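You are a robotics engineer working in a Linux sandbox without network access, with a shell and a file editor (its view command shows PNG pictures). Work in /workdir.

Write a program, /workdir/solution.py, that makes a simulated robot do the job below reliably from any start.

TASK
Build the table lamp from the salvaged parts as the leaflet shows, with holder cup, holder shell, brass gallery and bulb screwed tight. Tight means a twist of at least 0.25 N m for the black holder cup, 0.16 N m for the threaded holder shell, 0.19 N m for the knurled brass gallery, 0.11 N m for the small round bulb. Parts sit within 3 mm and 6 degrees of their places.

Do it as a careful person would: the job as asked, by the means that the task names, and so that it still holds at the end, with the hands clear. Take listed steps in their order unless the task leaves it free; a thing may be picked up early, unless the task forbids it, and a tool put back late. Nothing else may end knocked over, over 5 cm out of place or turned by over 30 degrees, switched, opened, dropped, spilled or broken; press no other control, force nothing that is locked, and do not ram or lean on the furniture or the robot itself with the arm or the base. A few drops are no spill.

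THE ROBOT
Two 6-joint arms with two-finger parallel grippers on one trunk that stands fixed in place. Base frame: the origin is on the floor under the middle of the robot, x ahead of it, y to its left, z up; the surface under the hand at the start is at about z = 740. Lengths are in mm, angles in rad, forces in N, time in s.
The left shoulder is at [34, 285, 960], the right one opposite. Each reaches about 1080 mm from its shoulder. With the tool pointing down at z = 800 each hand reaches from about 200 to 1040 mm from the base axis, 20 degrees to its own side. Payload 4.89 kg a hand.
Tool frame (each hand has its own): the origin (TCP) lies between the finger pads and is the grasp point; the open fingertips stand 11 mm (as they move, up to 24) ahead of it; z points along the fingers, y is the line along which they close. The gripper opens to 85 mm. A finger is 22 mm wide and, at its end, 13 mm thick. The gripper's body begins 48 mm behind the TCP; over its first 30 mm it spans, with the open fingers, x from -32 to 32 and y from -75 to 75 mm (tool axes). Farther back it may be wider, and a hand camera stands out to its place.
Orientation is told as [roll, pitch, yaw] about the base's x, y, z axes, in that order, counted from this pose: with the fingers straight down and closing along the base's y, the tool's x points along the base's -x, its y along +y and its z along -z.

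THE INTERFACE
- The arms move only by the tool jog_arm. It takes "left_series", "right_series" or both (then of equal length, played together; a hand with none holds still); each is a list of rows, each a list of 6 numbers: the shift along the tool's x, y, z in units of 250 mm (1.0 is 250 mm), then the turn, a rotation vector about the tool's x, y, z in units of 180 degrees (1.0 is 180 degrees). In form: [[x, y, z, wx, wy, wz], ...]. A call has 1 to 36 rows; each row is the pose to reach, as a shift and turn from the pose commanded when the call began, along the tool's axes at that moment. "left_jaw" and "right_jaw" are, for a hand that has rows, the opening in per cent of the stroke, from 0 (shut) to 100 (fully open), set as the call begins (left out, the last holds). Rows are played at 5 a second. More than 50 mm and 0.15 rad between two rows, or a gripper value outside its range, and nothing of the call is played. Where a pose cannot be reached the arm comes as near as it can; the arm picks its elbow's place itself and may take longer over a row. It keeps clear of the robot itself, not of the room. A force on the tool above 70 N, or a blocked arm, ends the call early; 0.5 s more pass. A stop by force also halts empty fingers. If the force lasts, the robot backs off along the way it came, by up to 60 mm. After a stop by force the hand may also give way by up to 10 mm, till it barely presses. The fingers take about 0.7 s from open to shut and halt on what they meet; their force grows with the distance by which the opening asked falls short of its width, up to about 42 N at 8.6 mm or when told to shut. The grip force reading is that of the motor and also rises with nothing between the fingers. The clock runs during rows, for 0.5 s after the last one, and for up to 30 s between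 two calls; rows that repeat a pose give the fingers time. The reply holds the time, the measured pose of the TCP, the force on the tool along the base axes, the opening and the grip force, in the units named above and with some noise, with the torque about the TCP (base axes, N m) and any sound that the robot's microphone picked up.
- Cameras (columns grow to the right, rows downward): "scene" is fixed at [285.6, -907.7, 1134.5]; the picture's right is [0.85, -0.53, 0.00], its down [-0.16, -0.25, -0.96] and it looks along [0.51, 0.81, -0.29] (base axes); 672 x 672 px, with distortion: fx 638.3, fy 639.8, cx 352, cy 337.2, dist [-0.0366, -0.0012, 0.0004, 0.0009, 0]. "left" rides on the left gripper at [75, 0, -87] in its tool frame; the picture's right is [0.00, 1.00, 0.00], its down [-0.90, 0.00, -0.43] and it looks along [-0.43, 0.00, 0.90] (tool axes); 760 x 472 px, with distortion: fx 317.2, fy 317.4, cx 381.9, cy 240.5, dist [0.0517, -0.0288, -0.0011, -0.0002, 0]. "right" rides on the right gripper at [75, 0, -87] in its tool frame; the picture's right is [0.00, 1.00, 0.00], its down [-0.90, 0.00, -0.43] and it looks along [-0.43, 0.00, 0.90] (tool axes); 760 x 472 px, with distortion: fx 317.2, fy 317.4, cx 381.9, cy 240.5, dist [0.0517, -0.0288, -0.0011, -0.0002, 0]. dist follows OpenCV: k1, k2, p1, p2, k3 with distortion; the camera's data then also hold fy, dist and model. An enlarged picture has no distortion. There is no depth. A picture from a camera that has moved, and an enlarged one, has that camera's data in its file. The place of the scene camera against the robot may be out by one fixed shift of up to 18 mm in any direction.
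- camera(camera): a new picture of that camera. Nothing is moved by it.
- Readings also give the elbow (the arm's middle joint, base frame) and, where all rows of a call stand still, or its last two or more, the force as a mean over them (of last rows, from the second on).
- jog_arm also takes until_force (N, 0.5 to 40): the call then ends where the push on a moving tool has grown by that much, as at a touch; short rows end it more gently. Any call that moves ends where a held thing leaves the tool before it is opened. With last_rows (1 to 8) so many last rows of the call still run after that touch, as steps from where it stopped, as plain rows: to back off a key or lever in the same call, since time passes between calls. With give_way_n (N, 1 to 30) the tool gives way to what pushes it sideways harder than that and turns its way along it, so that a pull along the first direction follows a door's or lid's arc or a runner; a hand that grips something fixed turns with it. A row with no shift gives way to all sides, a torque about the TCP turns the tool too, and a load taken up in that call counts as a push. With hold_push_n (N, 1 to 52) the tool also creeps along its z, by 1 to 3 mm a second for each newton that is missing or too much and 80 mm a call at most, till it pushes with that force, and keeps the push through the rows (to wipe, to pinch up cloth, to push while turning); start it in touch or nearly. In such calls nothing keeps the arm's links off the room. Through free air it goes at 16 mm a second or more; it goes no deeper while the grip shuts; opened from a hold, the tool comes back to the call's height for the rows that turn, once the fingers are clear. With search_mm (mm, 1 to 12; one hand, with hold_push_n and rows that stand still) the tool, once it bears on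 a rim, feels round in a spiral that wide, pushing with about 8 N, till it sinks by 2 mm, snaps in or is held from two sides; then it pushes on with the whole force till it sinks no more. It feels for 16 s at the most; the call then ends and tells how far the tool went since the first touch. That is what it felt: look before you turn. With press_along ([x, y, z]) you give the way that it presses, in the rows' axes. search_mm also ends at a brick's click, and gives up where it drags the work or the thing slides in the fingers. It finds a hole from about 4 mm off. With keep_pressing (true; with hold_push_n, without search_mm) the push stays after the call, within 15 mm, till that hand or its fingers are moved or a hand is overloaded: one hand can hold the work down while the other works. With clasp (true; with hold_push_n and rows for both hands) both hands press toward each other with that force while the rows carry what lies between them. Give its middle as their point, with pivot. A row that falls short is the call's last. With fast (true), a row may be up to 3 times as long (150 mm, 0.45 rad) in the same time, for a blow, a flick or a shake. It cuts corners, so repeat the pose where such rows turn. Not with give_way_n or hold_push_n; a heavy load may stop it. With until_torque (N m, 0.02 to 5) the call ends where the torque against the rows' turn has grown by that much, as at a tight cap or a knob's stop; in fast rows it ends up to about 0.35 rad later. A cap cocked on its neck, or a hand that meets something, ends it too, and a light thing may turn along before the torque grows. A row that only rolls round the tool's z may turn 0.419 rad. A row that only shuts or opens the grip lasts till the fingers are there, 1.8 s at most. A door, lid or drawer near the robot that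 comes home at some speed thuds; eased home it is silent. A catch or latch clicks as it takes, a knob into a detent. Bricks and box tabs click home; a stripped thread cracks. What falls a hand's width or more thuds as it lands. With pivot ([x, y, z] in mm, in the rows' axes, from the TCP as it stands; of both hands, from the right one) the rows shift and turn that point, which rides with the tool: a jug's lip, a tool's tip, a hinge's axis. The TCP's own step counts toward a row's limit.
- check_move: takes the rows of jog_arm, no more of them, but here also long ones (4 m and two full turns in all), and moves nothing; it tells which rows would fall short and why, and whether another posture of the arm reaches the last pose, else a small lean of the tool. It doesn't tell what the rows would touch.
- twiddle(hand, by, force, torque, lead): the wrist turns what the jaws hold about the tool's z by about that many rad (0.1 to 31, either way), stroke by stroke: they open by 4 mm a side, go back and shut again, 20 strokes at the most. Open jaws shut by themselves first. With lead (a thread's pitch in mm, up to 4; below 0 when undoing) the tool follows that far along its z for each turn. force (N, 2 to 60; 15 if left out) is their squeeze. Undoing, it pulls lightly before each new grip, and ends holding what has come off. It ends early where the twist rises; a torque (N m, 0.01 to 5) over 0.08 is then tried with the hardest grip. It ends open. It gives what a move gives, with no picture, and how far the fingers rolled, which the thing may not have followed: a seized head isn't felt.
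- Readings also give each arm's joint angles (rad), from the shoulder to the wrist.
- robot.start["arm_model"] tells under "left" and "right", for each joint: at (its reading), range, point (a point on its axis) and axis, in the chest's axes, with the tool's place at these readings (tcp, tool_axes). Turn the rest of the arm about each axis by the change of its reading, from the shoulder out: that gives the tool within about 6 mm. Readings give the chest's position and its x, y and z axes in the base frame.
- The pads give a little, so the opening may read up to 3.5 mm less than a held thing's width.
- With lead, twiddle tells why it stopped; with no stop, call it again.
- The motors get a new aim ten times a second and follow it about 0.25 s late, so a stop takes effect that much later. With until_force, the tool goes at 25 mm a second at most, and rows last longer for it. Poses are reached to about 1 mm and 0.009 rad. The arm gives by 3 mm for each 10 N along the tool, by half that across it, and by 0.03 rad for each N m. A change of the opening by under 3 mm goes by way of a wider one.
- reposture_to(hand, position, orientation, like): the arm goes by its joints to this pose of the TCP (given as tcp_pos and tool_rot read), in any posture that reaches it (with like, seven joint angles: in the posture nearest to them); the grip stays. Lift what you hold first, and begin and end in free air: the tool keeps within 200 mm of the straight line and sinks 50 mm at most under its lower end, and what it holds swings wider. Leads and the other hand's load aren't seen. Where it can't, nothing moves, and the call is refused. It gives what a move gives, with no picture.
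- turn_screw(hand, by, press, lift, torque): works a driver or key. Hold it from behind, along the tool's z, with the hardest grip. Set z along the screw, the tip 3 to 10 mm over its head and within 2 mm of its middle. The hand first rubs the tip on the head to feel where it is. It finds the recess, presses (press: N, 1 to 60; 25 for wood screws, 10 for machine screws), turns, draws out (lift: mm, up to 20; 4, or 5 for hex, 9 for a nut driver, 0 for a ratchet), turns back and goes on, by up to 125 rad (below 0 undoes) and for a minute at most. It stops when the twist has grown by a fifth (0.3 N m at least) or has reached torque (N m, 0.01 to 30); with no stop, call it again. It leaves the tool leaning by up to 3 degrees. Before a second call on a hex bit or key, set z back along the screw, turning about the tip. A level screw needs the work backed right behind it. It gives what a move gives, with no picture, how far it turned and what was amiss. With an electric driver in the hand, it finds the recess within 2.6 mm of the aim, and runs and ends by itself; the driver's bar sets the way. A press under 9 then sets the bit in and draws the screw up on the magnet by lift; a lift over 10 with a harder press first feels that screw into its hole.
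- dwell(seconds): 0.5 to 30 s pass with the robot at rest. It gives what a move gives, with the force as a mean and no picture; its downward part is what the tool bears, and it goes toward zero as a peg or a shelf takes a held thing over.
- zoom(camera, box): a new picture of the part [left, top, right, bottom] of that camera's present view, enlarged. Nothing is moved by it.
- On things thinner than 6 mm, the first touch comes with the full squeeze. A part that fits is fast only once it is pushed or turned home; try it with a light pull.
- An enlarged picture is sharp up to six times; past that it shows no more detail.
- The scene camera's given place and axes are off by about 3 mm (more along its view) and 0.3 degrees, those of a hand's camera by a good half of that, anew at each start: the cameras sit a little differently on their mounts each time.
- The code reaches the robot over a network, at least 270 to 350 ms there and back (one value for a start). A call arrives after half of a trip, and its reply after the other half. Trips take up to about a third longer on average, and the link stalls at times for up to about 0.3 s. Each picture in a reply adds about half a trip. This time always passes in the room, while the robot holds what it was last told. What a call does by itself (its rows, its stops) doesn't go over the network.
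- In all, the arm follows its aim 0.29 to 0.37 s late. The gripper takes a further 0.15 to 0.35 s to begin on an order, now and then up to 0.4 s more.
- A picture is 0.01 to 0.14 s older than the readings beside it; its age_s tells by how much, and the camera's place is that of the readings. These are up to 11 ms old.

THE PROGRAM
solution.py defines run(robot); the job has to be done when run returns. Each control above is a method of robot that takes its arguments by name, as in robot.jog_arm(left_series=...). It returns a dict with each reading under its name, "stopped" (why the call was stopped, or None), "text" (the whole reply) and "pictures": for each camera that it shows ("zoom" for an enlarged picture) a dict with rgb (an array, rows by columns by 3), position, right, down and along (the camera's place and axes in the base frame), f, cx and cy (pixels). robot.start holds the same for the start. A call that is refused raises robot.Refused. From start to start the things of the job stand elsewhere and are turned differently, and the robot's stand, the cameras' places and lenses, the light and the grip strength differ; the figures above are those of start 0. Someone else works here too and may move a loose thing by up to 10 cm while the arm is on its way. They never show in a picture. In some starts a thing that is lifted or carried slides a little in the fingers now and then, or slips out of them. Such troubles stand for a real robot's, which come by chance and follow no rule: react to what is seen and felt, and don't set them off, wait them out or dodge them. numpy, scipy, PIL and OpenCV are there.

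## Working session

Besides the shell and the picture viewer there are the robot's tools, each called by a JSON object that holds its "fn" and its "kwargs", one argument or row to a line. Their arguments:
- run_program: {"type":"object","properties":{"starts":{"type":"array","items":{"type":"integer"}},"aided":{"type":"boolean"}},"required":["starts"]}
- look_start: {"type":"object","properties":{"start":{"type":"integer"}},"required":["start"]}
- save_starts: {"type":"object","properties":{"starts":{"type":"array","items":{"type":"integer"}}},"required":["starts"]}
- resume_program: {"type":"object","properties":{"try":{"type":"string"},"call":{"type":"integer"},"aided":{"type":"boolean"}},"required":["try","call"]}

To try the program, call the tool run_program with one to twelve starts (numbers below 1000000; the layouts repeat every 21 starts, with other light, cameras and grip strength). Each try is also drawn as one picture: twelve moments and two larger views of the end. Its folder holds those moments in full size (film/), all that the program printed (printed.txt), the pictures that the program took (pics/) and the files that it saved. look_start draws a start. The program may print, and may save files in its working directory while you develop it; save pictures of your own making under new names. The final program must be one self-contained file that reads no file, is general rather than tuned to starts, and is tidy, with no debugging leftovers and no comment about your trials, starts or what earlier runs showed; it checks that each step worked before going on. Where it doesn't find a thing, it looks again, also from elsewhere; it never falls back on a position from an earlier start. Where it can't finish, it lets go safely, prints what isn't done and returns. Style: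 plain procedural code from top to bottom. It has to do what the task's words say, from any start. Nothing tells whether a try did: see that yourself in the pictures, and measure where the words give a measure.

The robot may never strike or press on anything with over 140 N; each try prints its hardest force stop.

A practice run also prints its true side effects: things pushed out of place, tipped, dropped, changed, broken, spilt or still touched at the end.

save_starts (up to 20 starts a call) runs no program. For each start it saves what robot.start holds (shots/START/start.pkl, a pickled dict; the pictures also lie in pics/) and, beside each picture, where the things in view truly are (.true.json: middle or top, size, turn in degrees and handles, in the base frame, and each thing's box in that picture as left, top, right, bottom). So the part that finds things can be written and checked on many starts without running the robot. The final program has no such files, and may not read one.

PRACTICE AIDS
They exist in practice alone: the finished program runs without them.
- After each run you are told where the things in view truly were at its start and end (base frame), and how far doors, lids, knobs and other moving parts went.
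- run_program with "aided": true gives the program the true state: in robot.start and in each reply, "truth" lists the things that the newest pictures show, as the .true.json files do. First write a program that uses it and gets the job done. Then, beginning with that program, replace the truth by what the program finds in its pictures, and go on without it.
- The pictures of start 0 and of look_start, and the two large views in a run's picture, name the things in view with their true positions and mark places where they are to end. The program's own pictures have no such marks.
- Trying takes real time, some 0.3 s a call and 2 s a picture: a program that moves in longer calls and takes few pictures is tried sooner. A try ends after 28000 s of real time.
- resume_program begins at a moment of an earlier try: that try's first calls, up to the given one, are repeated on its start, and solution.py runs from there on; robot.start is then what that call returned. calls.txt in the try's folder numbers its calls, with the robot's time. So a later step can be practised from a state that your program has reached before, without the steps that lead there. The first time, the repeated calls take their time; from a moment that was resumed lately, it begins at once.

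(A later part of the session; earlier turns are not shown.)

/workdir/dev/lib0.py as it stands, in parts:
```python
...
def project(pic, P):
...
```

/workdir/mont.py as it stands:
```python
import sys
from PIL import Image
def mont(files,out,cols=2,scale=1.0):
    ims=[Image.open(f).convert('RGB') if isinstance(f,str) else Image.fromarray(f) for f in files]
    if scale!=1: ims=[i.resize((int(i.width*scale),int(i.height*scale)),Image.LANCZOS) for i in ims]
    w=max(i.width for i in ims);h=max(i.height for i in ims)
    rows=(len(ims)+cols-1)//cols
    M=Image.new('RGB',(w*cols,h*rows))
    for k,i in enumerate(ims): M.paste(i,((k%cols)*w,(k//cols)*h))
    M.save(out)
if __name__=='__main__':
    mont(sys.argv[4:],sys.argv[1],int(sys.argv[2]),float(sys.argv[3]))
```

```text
truly, at the start (base frame, mm): cast iron lamp base middle [766.0, -179.0, 816.0], turned -43.0 degrees; brass foot cup middle [711.0, 278.0, 746.0], turned -14.0 degrees; turned oak barrel middle [664.0, -388.0, 752.0], turned -62.0 degrees; brown reel insulator middle [776.0, 4.0, 754.0], turned 47.0 degrees; white porcelain disc middle [1037.0, -355.0, 747.0], turned 168.0 degrees; green glazed ball middle [678.0, 97.0, 754.0], turned 35.0 degrees; brass neck sleeve middle [804.0, 154.0, 747.0], turned -58.0 degrees; porcelain holder insert middle [727.0, -311.0, 753.0], turned -80.0 degrees; cream glass shade middle [869.0, -342.0, 780.0], turned 0.0 degrees; black holder cup middle [924.0, -218.0, 754.0], turned 128.0 degrees; threaded holder shell middle [864.0, 338.0, 759.0], turned 122.0 degrees; knurled brass gallery middle [740.0, -433.0, 748.0], turned -173.0 degrees; small round bulb middle [937.0, 68.0, 776.0], turned -144.0 degrees; wooden bulb stand middle [895.0, 51.0, 751.0],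 turned -65.0 degrees
truly, at the end (base frame, mm): cast iron lamp base middle [766.0, -179.0, 816.0], turned -43.0 degrees; brass foot cup middle [711.0, 278.0, 746.0], turned -14.0 degrees; turned oak barrel middle [664.0, -388.0, 752.0], turned -62.0 degrees; brown reel insulator middle [776.0, 4.0, 754.0], turned 47.0 degrees; white porcelain disc middle [1037.0, -355.0, 747.0], turned 168.0 degrees; green glazed ball middle [678.0, 97.0, 754.0], turned 35.0 degrees; brass neck sleeve middle [804.0, 154.0, 747.0], turned -58.0 degrees; porcelain holder insert middle [727.0, -311.0, 753.0], turned -80.0 degrees; cream glass shade middle [869.0, -342.0, 780.0], turned 0.0 degrees; black holder cup middle [924.0, -218.0, 754.0], turned 128.0 degrees; threaded holder shell middle [864.0, 338.0, 759.0], turned 122.0 degrees; knurled brass gallery middle [740.0, -433.0, 748.0], turned -173.0 degrees; small round bulb middle [937.0, 68.0, 776.0], turned -144.0 degrees
 t 5.5 p [ 621.2  351.1 1049.8] err [ 1.2  1.1 -0.2] rot err [0. 0. 0.] F [0.3, 0.2, -0.2] T [0.02, 0.02, 0.03] gap 85.1 gf 0.0 stop None
 t 9.4 p [ 619.9  100.4 1050.5] err [-0.1  0.4  0.5] rot err [0. 0. 0.] F [0.6, -1.1, 0.3] T [0.02, -0.03, 0.06] gap 85.1 gf 0.0 stop None
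 t 15.1 p [ 760.2  100.  1030.3] err [0.2 0.  0.3] rot err [1.31 0.92 0.34] F [0.0, 0.6, 0.2] T [0.01, -0.01, -0.02] gap 85.1 gf 0.1 stop None
 t 20.6 p [ 800.8  351.9 1031. ] err [0.8 1.9 1. ] rot err [ 1.2   1.43 -1.46] F [0.9, -0.4, -0.2] T [0.0, 0.03, 0.02] gap 85.1 gf 0.1 stop None
 t 30.2 p [700.4 299.3 999.9] err [ 0.4 -0.7 -0.1] rot err [2.27 3.28 2.02] F [0.1, 0.3, -0.2] T [-0.01, 0.0, 0.03] gap 85.1 gf 0.2 stop None
 t 36.8 p [ 619.  -350.7 1049.6] err [-1.  -0.7 -0.4] rot err [0. 0. 0.] F [-1.1, -0.1, 0.5] T [-0.01, -0.01, 0.01] gap 85.2 gf 0.0 stop None
 t 42.3 p [ 618.8  -99.7 1049.8] err [-1.2  0.3 -0.2] rot err [0. 0. 0.] F [0.2, 0.1, -0.2] T [0.02, -0.01, 0.0] gap 85.2 gf 0.0 stop None
 t 48.0 p [ 759.8 -100.4 1030.7] err [-0.2 -0.4  0.7] rot err [0.5  1.76 4.66] F [-0.5, -0.7, -0.5] T [-0.03, 0.0, -0.01] gap 85.2 gf 0.1 stop None
 t 51.9 p [ 801.4 -350.2 1030.6] err [ 1.4 -0.2  0.6] rot err [1.32 3.54 0.75] F [0.0, -0.3, 0.1] T [0.0, -0.02, 0.0] gap 85.2 gf 0.0 stop None
 t 61.4 p [ 700.4 -299.2 1000.2] err [0.4 0.8 0.2] rot err [-3.61 -0.63 -5.33] F [-0.2, -0.3, 0.5] T [0.01, -0.01, 0.0] gap 85.2 gf 0.1 stop None

start 18: the program ran to its end; ended at 69 s after 36 calls; force stops 0; side effects: none; picture: runs/011_start18/film.png
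truly, at the start (base frame, mm): cast iron lamp base middle [795.0, -144.0, 816.0], turned -128.0 degrees; brass foot cup middle [741.0, 38.0, 746.0], turned -141.0 degrees; turned oak barrel middle [839.0, -299.0, 752.0], turned -154.0 degrees; brown reel insulator middle [834.0, 162.0, 754.0], turned -19.0 degrees; white porcelain disc middle [781.0, -445.0, 747.0], turned -44.0 degrees; green glazed ball middle [888.0, 4.0, 754.0], turned 168.0 degrees; brass neck sleeve middle [838.0, 10.0, 747.0], turned 175.0 degrees; porcelain holder insert middle [741.0, -510.0, 753.0], turned -96.0 degrees; cream glass shade middle [966.0, -426.0, 780.0], turned 80.0 degrees; black holder cup middle [716.0, -303.0, 754.0], turned -109.0 degrees; threaded holder shell middle [780.0, 278.0, 759.0], turned 84.0 degrees; knurled brass gallery middle [868.0, -417.0, 748.0], turned -126.0 degrees; small round bulb middle [1029.0, -107.0, 776.0], turned -80.0 degrees
truly, at the end (base frame, mm): cast iron lamp base middle [795.0, -144.0, 816.0], turned -128.0 degrees; brass foot cup middle [741.0, 38.0, 746.0], turned -141.0 degrees; turned oak barrel middle [839.0, -299.0, 752.0], turned -154.0 degrees; brown reel insulator middle [834.0, 162.0, 754.0], turned -19.0 degrees; white porcelain disc middle [781.0, -445.0, 747.0], turned -44.0 degrees; green glazed ball middle [888.0, 4.0, 754.0], turned 168.0 degrees; brass neck sleeve middle [838.0, 10.0, 747.0], turned 175.0 degrees; porcelain holder insert middle [741.0, -510.0, 753.0], turned -96.0 degrees; cream glass shade middle [966.0, -426.0, 780.0], turned 80.0 degrees; black holder cup middle [716.0, -303.0, 754.0], turned -109.0 degrees; threaded holder shell middle [780.0, 278.0, 759.0], turned 84.0 degrees; knurled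 brass gallery middle [868.0, -417.0, 748.0], turned -126.0 degrees; small round bulb middle [1029.0, -107.0, 776.0], turned -80.0 degrees
 t 6.4 p [ 620.2  350.4 1050.5] err [0.2 0.4 0.5] rot err [0. 0. 0.] F [-0.1, -0.2, 0.3] T [0.03, 0.02, -0.01] gap 85.2 gf 0.1 stop None
 t 12.2 p [ 620.3   99.4 1049.7] err [ 0.3 -0.6 -0.3] rot err [0. 0. 0.] F [0.6, -0.8, 0.4] T [0.02, 0.0, -0.02] gap 85.2 gf 0.1 stop None
 t 18.1 p [ 760.2   99.8 1030.3] err [ 0.2 -0.2  0.3] rot err [1.31 0.92 3.34] F [0.0, 1.2, -0.4] T [0.02, -0.02, -0.01] gap 85.2 gf 0.0 stop None
 t 22.2 p [ 800.   350.1 1029.6] err [ 0.   0.1 -0.4] rot err [-0.09 -0.1  -0.46] F [-0.4, -0.3, 0.2] T [0.01, 0.01, 0.01] gap 85.2 gf 0.0 stop None
 t 32.2 p [ 700.1  299.9 1000.3] err [ 0.1 -0.1  0.3] rot err [ 1.64 -0.29  5.33] F [0.6, 0.6, 0.5] T [0.01, 0.01, -0.03] gap 85.2 gf 0.0 stop None
 t 39.2 p [ 619.2 -349.9 1049.9] err [-0.8  0.1 -0.1] rot err [0. 0. 0.] F [-0.6, -0.1, -0.3] T [-0.03, 0.0, 0.01] gap 85.4 gf 0.0 stop None
 t 43.3 p [ 619.1 -100.  1049.2] err [-0.9  0.  -0.8] rot err [0. 0. 0.] F [0.1, -0.8, -0.3] T [0.01, 0.02, -0.02] gap 85.4 gf 0.1 stop None
 t 49.4 p [ 759.5  -99.5 1029.9] err [-0.5  0.5 -0.1] rot err [ 0.33 -0.23 -0.34] F [0.2, -0.8, 1.1] T [0.0, 0.01, 0.01] gap 85.4 gf 0.0 stop None
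 t 55.2 p [ 800.1 -349.2 1029.9] err [ 0.1  0.8 -0.1] rot err [-1.2   1.43  1.46] F [0.1, -0.6, -0.1] T [0.0, 0.02, 0.0] gap 85.4 gf 0.1 stop None
 t 65.1 p [ 700.  -299.6  999.7] err [ 0.   0.4 -0.3] rot err [ 5.57 -0.86  0.51] F [-0.4, -0.1, 0.6] T [0.01, -0.05, 0.02] gap 85.4 gf 0.0 stop None
```

```bash
cd /workdir; ls -ld --time-style=full-iso runs/01[1-9]* runs/02*
```

```text
drwxr-xr-x 4 agent agent 4096 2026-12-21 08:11:14.197992628 +0000 runs/011_start0
drwxr-xr-x 4 agent agent 4096 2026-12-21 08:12:11.845995044 +0000 runs/011_start12
drwxr-xr-x 4 agent agent 4096 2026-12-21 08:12:19.797995377 +0000 runs/011_start14
drwxr-xr-x 4 agent agent 4096 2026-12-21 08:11:47.773994035 +0000 runs/011_start16
drwxr-xr-x 4 agent agent 4096 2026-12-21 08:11:43.677993864 +0000 runs/011_start17
drwxr-xr-x 4 agent agent 4096 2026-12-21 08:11:17.217992755 +0000 runs/011_start18
drwxr-xr-x 4 agent agent 4096 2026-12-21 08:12:15.201995185 +0000 runs/011_start2
drwxr-xr-x 4 agent agent 4096 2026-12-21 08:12:18.245995312 +0000 runs/011_start3
drwxr-xr-x 4 agent agent 4096 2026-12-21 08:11:14.473992640 +0000 runs/011_start4
drwxr-xr-x 4 agent agent 4096 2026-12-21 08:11:47.485994023 +0000 runs/011_start5
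drwxr-xr-x 4 agent agent 4096 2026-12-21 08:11:16.781992736 +0000 runs/011_start7
drwxr-xr-x 4 agent agent 4096 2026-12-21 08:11:51.737994201 +0000 runs/011_start9ls: cannot access 'runs/02*': No such file or directory
```

```bash
cd /workdir; mkdir -p data; for d in runs/011_start*; do cp $d/survey.pkl data/survey_${d##*start}.pkl; done; python3 - <<'EOF'
import pickle
from mont import mont
o=pickle.load(open('data/survey_18.pkl','rb'))
mont([p['rgb'] for p in o][:9],'/tmp/a.png',3,0.8)
import glob
for f in sorted(glob.glob('data/survey_*.pkl')):
    o=pickle.load(open(f,'rb')); d={}
    for p in o:
        for t in p['truth']: d[t['name']]=t
    print(f,[(d[k]['centre'],d[k]['yaw']) for k in d if 'leaf' in k or 'stand' in k], len(d))
EOF
```

```text
data/survey_0.pkl [([880.0, 40.0, 751.0], -90.0), ([1056.0, -160.0, 873.0], -94.0)] 15
data/survey_12.pkl [([930.0, 90.0, 751.0], -90.0), ([1156.0, -40.0, 873.0], -98.0)] 15
data/survey_14.pkl [([880.0, 140.0, 751.0], -90.0), ([1075.0, 84.0, 873.0], -90.0)] 15
data/survey_16.pkl [([980.0, 40.0, 751.0], -90.0)] 14
data/survey_17.pkl [([895.0, 51.0, 751.0], -65.0), ([1118.0, -101.0, 873.0], -90.0)] 15
data/survey_18.pkl [([980.0, -10.0, 751.0], -90.0)] 14
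data/survey_2.pkl [([880.0, -10.0, 751.0], -90.0), ([1077.0, -57.0, 873.0], -89.0)] 15
data/survey_3.pkl [([880.0, -10.0, 751.0], -90.0), ([1103.0, -71.0, 873.0], -107.0)] 15
data/survey_4.pkl [([880.0, 140.0, 751.0], -90.0), ([1090.0, -109.0, 873.0], -92.0)] 15
data/survey_5.pkl [([880.0, 190.0, 751.0], -90.0), ([1104.0, -14.0, 873.0], -75.0)] 15
data/survey_7.pkl [([980.0, 190.0, 751.0], -90.0)] 14
data/survey_9.pkl [([830.0, 190.0, 751.0], -90.0), ([1061.0, -18.0, 873.0], -103.0)] 15
```

View /tmp/a.png

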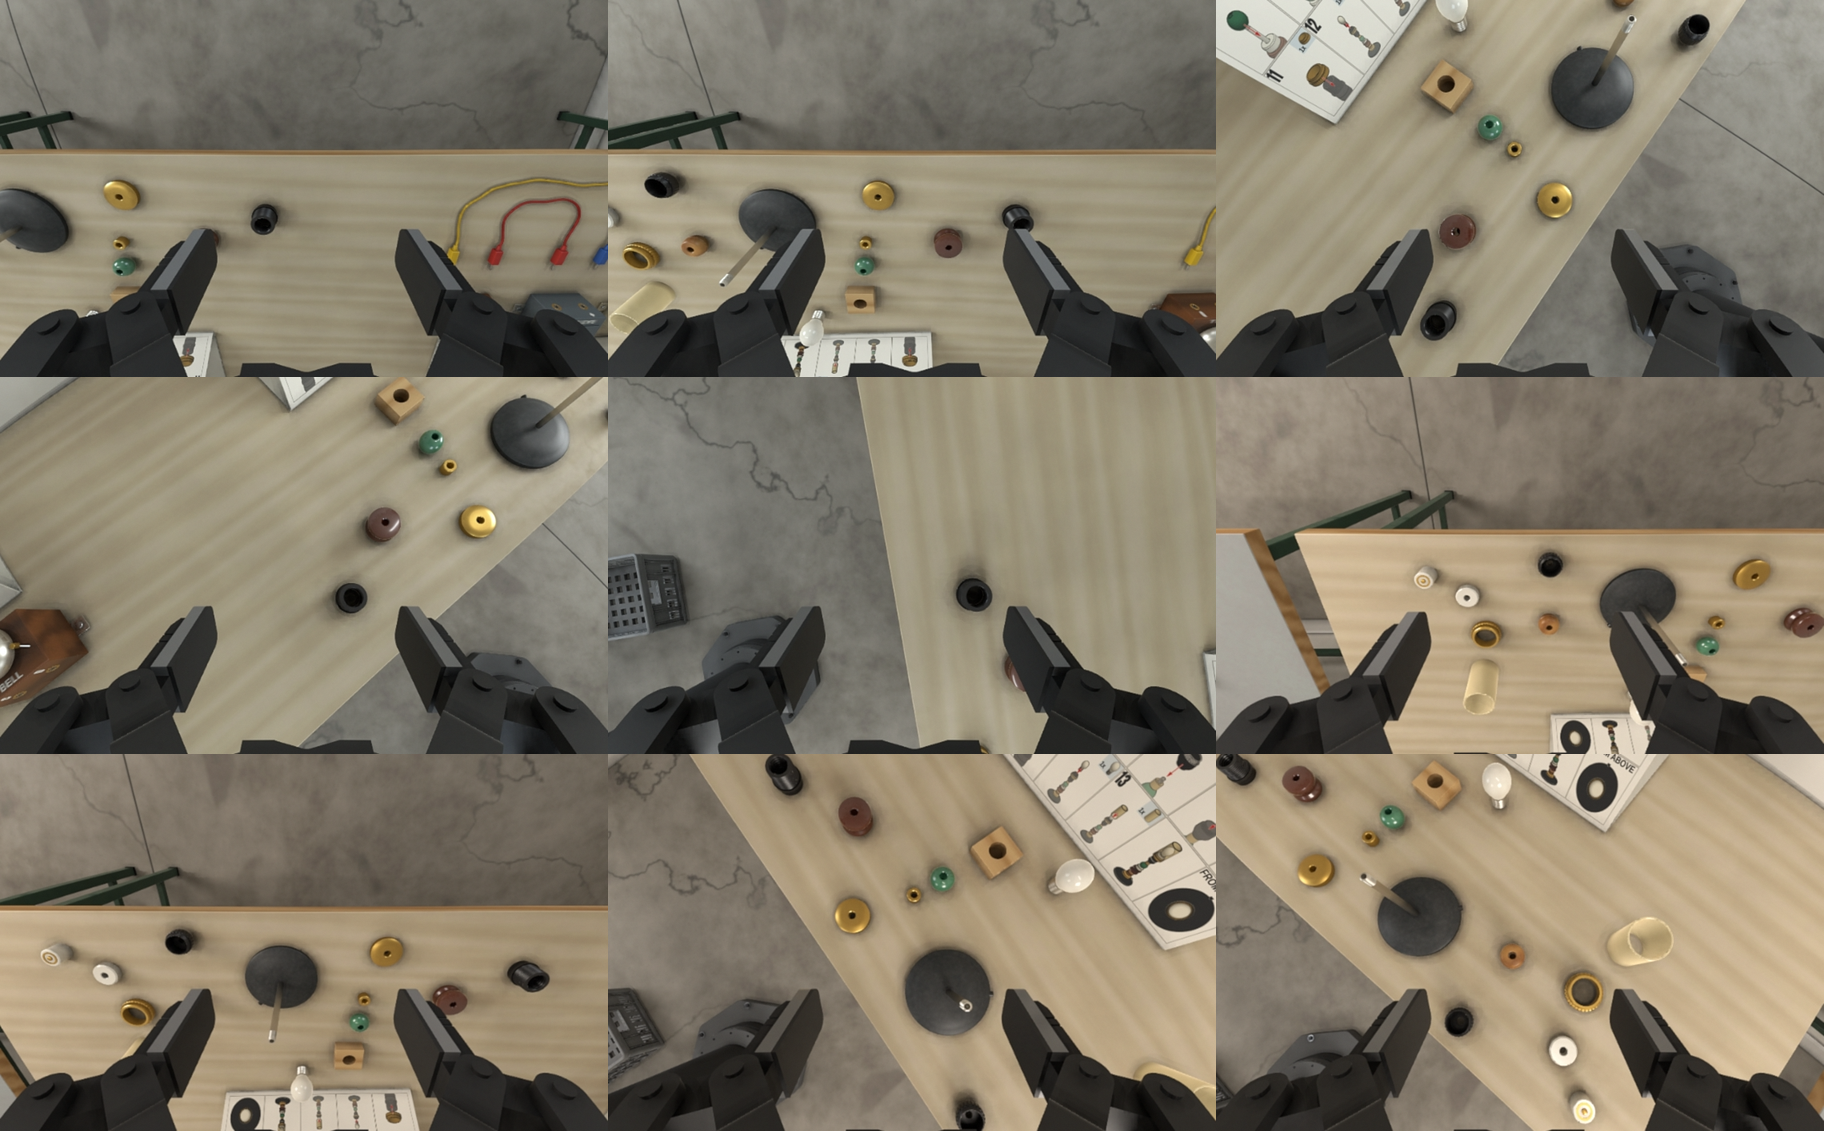

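```bash
cd /workdir; cp runs/005_start1/close.pkl data/close_1.pkl; cat > dev/meas.py <<'EOF'
# side-view silhouettes -> radius over height (tangent-ray construction is overkill; overlay by eye)
import pickle, numpy as np, cv2, sys
sys.path.insert(0,'/workdir/dev'); sys.path.insert(0,'/workdir')
from lib0 import project
from mont import mont
from scipy.optimize import least_squares
def arc(r0,z0,a,b,t0,t1,n=8): return [(r0+a*np.cos(t), z0+b*np.sin(t)) for t in np.radians(np.linspace(t0,t1,n))]
exec(open('/workdir/dev/prof.py').read())
ANG=np.linspace(0,2*np.pi,180,endpoint=False)
def ring(r,z): return np.stack([r*np.cos(ANG),r*np.sin(ANG),0*ANG+z],1)
def hull(pic,prof,o):
    P=np.concatenate([ring(r,z) for r,z in prof]); uv=project(pic,P+o)
    idx=cv2.convexHull(uv.astype(np.float32),returnPoints=False)[:,0]
    a=P[idx]; b=np.roll(a,-1,0); ua=uv[idx]; L=np.linalg.norm(np.roll(ua,-1,0)-ua,axis=1); s=np.r_[0,np.cumsum(L)]
    t=np.linspace(0,s[-1],150,endpoint=False); k=np.searchsorted(s,t,side='right')-1
    X=a[k]+(b[k]-a[k])*((t-s[k])/L[k])[:,None]; d=(np.roll(ua,-1,0)-ua)[k]/L[k][:,None]
    return X,np.stack([d[:,1],-d[:,0]],1)
def fit(pic,prof,o,free=3,Ls=(70,40,20,10,6,6)):
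    im=np.log(cv2.GaussianBlur(pic['rgb'].astype(np.float32),(0,0),1.2)+12)
    im=np.dstack([im.mean(2),2*(im[...,0]-im[...,1]),2*(im[...,1]-im[...,2])])
    o=np.array(o,float)
    for L in Ls:
        X,n=hull(pic,prof,o); uv=project(pic,X+o); t=np.arange(-L,L+1,.5)
        q=(uv[:,None]+n[:,None]*t[None,:,None]).astype(np.float32)
        v=cv2.remap(im,q[...,0],q[...,1],cv2.INTER_LINEAR,borderMode=cv2.BORDER_REPLICATE)
        g=np.linalg.norm(v[:,4:]-v[:,:-4],axis=2); k=g.argmax(1); e=uv+n*t[k+2][:,None]; w=np.minimum(g.max(1),.2)/.2
        f=lambda d:((project(pic,X+o+np.r_[d,[0]*(3-free)])-e)*n).sum(1)*w
        r=least_squares(f,np.zeros(free),loss='cauchy',f_scale=max(1,L/8)); o[:free]+=r.x
    return o,np.median(np.abs(r.fun))
def draw(pic,name,o):
    im=pic['rgb'].copy()
    X,n=hull(pic,PROF[name],o)
    for u in project(pic,X+o): cv2.circle(im,(int(round(u[0])),int(round(u[1]))),1,(255,0,0),-1)
    for r,z in RINGS[name]:
        for u in project(pic,ring(r,z)[::3]+o): cv2.circle(im,(int(round(u[0])),int(round(u[1]))),1,(0,0,255) if 'hol' not in name or 'ins' in name else (0,255,255),-1)
    return im
if __name__=='__main__':
    o=pickle.load(open('/workdir/data/close_1.pkl','rb')); A=[];B=[]
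    off=np.array(eval(sys.argv[1]),float)
    for name,(t,a,b) in o.items():
        if name not in PROF or (len(sys.argv)>2 and not any(s in name for s in sys.argv[2:])): continue
        c=np.array(t['centre'][:2]+[740.])
        if 'base' in name: c[1]+=-2*np.sin(np.radians(t['yaw']+90))*0; c[0]+=2
        p,e=fit(a,PROF[name],c+off); 
        ray=c+off-a['position']; ray/=np.linalg.norm(ray); d=p-c-off
        A.append(draw(a,name,p)); s=f'{name:26s} side {p-c} along {d@ray:.1f} res {e:.2f}'
        if 'base' not in name:
            p,e=fit(b,PROF[name],c,Ls=(40,20,10,5,3,3)); B.append(draw(b,name,p)[:,130:630]); s+=f'  top {p-c} res {e:.2f}'
        print(s)
    mont(A,'/tmp/a.png',3,1 if len(A)<7 else .7); 
    if B: mont(B,'/tmp/b.png',3 if len(B)<7 else 4,1)
EOF
cat > dev/prof.py <<'EOF'
PROF={
'cast iron lamp base':[(64,0),(65,1),(65,8),(55,12.5),(40,17),(20,21),(5,22)],
'brass foot cup':[(26.5,0),(27,.5),(27,7),(22,9.5),(15,11.3),(6.5,12)],
'turned oak barrel':[(13,0),(16,2),(18.3,6),(19.5,12),(18.3,18),(16,22),(13,24)],
'brown reel insulator':[(23,0),(25.2,2),(26,5),(25,8),(21,14),(25,20),(26,23),(25.2,26),(23,28)],
'white porcelain disc':[(18,0),(20,2),(20,12),(18,14)],
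'green glazed ball':arc(5.5,14,14,14,-85,85,13),
'brass neck sleeve':[(10,0),(11,1),(11,13),(10,14)],
'porcelain holder insert':[(14,0),(15,1),(15,23),(14,24)],
'cream glass shade':[(28.5,0),(29,.5),(29,79.5),(28.5,80)],
'black holder cup':[(11,0),(12,2),(20,11),(20.3,12),(20.3,22),(18,22),(18,28),(17.3,29)],
'threaded holder shell':[(20.5,0),(20.5,11),(23,11),(23,15),(20.5,15),(20.5,37),(19.5,38)],
'knurled brass gallery':[(27.5,0),(28.7,1),(28.7,9),(26,10),(26,16),(25,17)],
'small round bulb':[(4,0),(13,4),(13,22),(15,30)]+arc(0,49.5,22.5,22.5,-40,85,16),
}
RINGS={
'cast iron lamp base':[(5,152),(5,22),(65,8)],
'brass foot cup':[(6.5,12),(5.5,11),(27,7)],
'turned oak barrel':[(6.5,24),(5.5,23)],
'brown reel insulator':[(6.5,28),(5.5,27)],
'white porcelain disc':[(6.5,14),(5.5,13),(18,14),(20,12)],
'green glazed ball':[(6.5,28),(5.5,27)],
'brass neck sleeve':[(6.5,14),(5.5,13),(10,14),(11,13)],
'porcelain holder insert':[(11,25),(8,25),(14,24)],
'cream glass shade':[(28.5,80),(26.5,79.5)],
'black holder cup':[(16,29),(20.3,22)],
'threaded holder shell':[(14,38),(19.5,38),(23,15)],
'knurled brass gallery':[(22,17),(25,17),(26,10)],
'small round bulb':[(13,22)],
}
EOF
python3 dev/meas.py "[0,-9,-6]"
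```

```text
cast iron lamp base        side [-29.98  13.93  10.59] along -41.2 res 1.35
brass foot cup             side [-25.56   5.86   7.15] along -32.1 res 1.03  top [-0.05  3.21  1.72] res 0.44
turned oak barrel          side [-42.11  29.65  22.47] along -63.6 res 0.58  top [ 0.46 -0.83  1.1 ] res 0.04
brown reel insulator       side [ 16.92 -24.41 -23.36] along 28.6 res 1.07  top [ 0.86 -0.41 -8.13] res 0.05
white porcelain disc       side [  2.65 -20.12 -12.2 ] along 11.6 res 0.94  top [-0.02 -1.3  -0.25] res 0.02
green glazed ball          side [  4.39  -8.34 -14.37] along 7.8 res 1.09  top [ 0.05  3.93 -2.38] res 0.48
brass neck sleeve          side [-11.57  -0.62  -2.21] along -13.9 res 0.52  top [  8.04   3.77 -24.85] res 0.90
porcelain holder insert    side [-21.46   7.66   6.27] along -28.9 res 0.60  top [  5.69  -1.63 -62.82] res 0.44
cream glass shade          side [-14.86   0.2   -0.51] along -16.5 res 0.06  top [ 0.28 -1.38 -5.65] res 0.37
black holder cup           side [-19.19   4.25   1.25] along -24.1 res 0.53  top [ 0.21 -0.78 -1.3 ] res 1.40
threaded holder shell      side [ 167.26 -116.73 -135.02] along 237.0 res 1.45  top [ 0.22  2.64 -2.13] res 0.51
knurled brass gallery      side [ 11.27 -35.4  -21.32] along 31.9 res 1.37  top [ 0.19 -1.19  0.5 ] res 1.05
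small round bulb           side [ 2.72 -5.26 -8.89] along 2.8 res 0.62  top [-0.04  2.32  0.43] res 0.01
```

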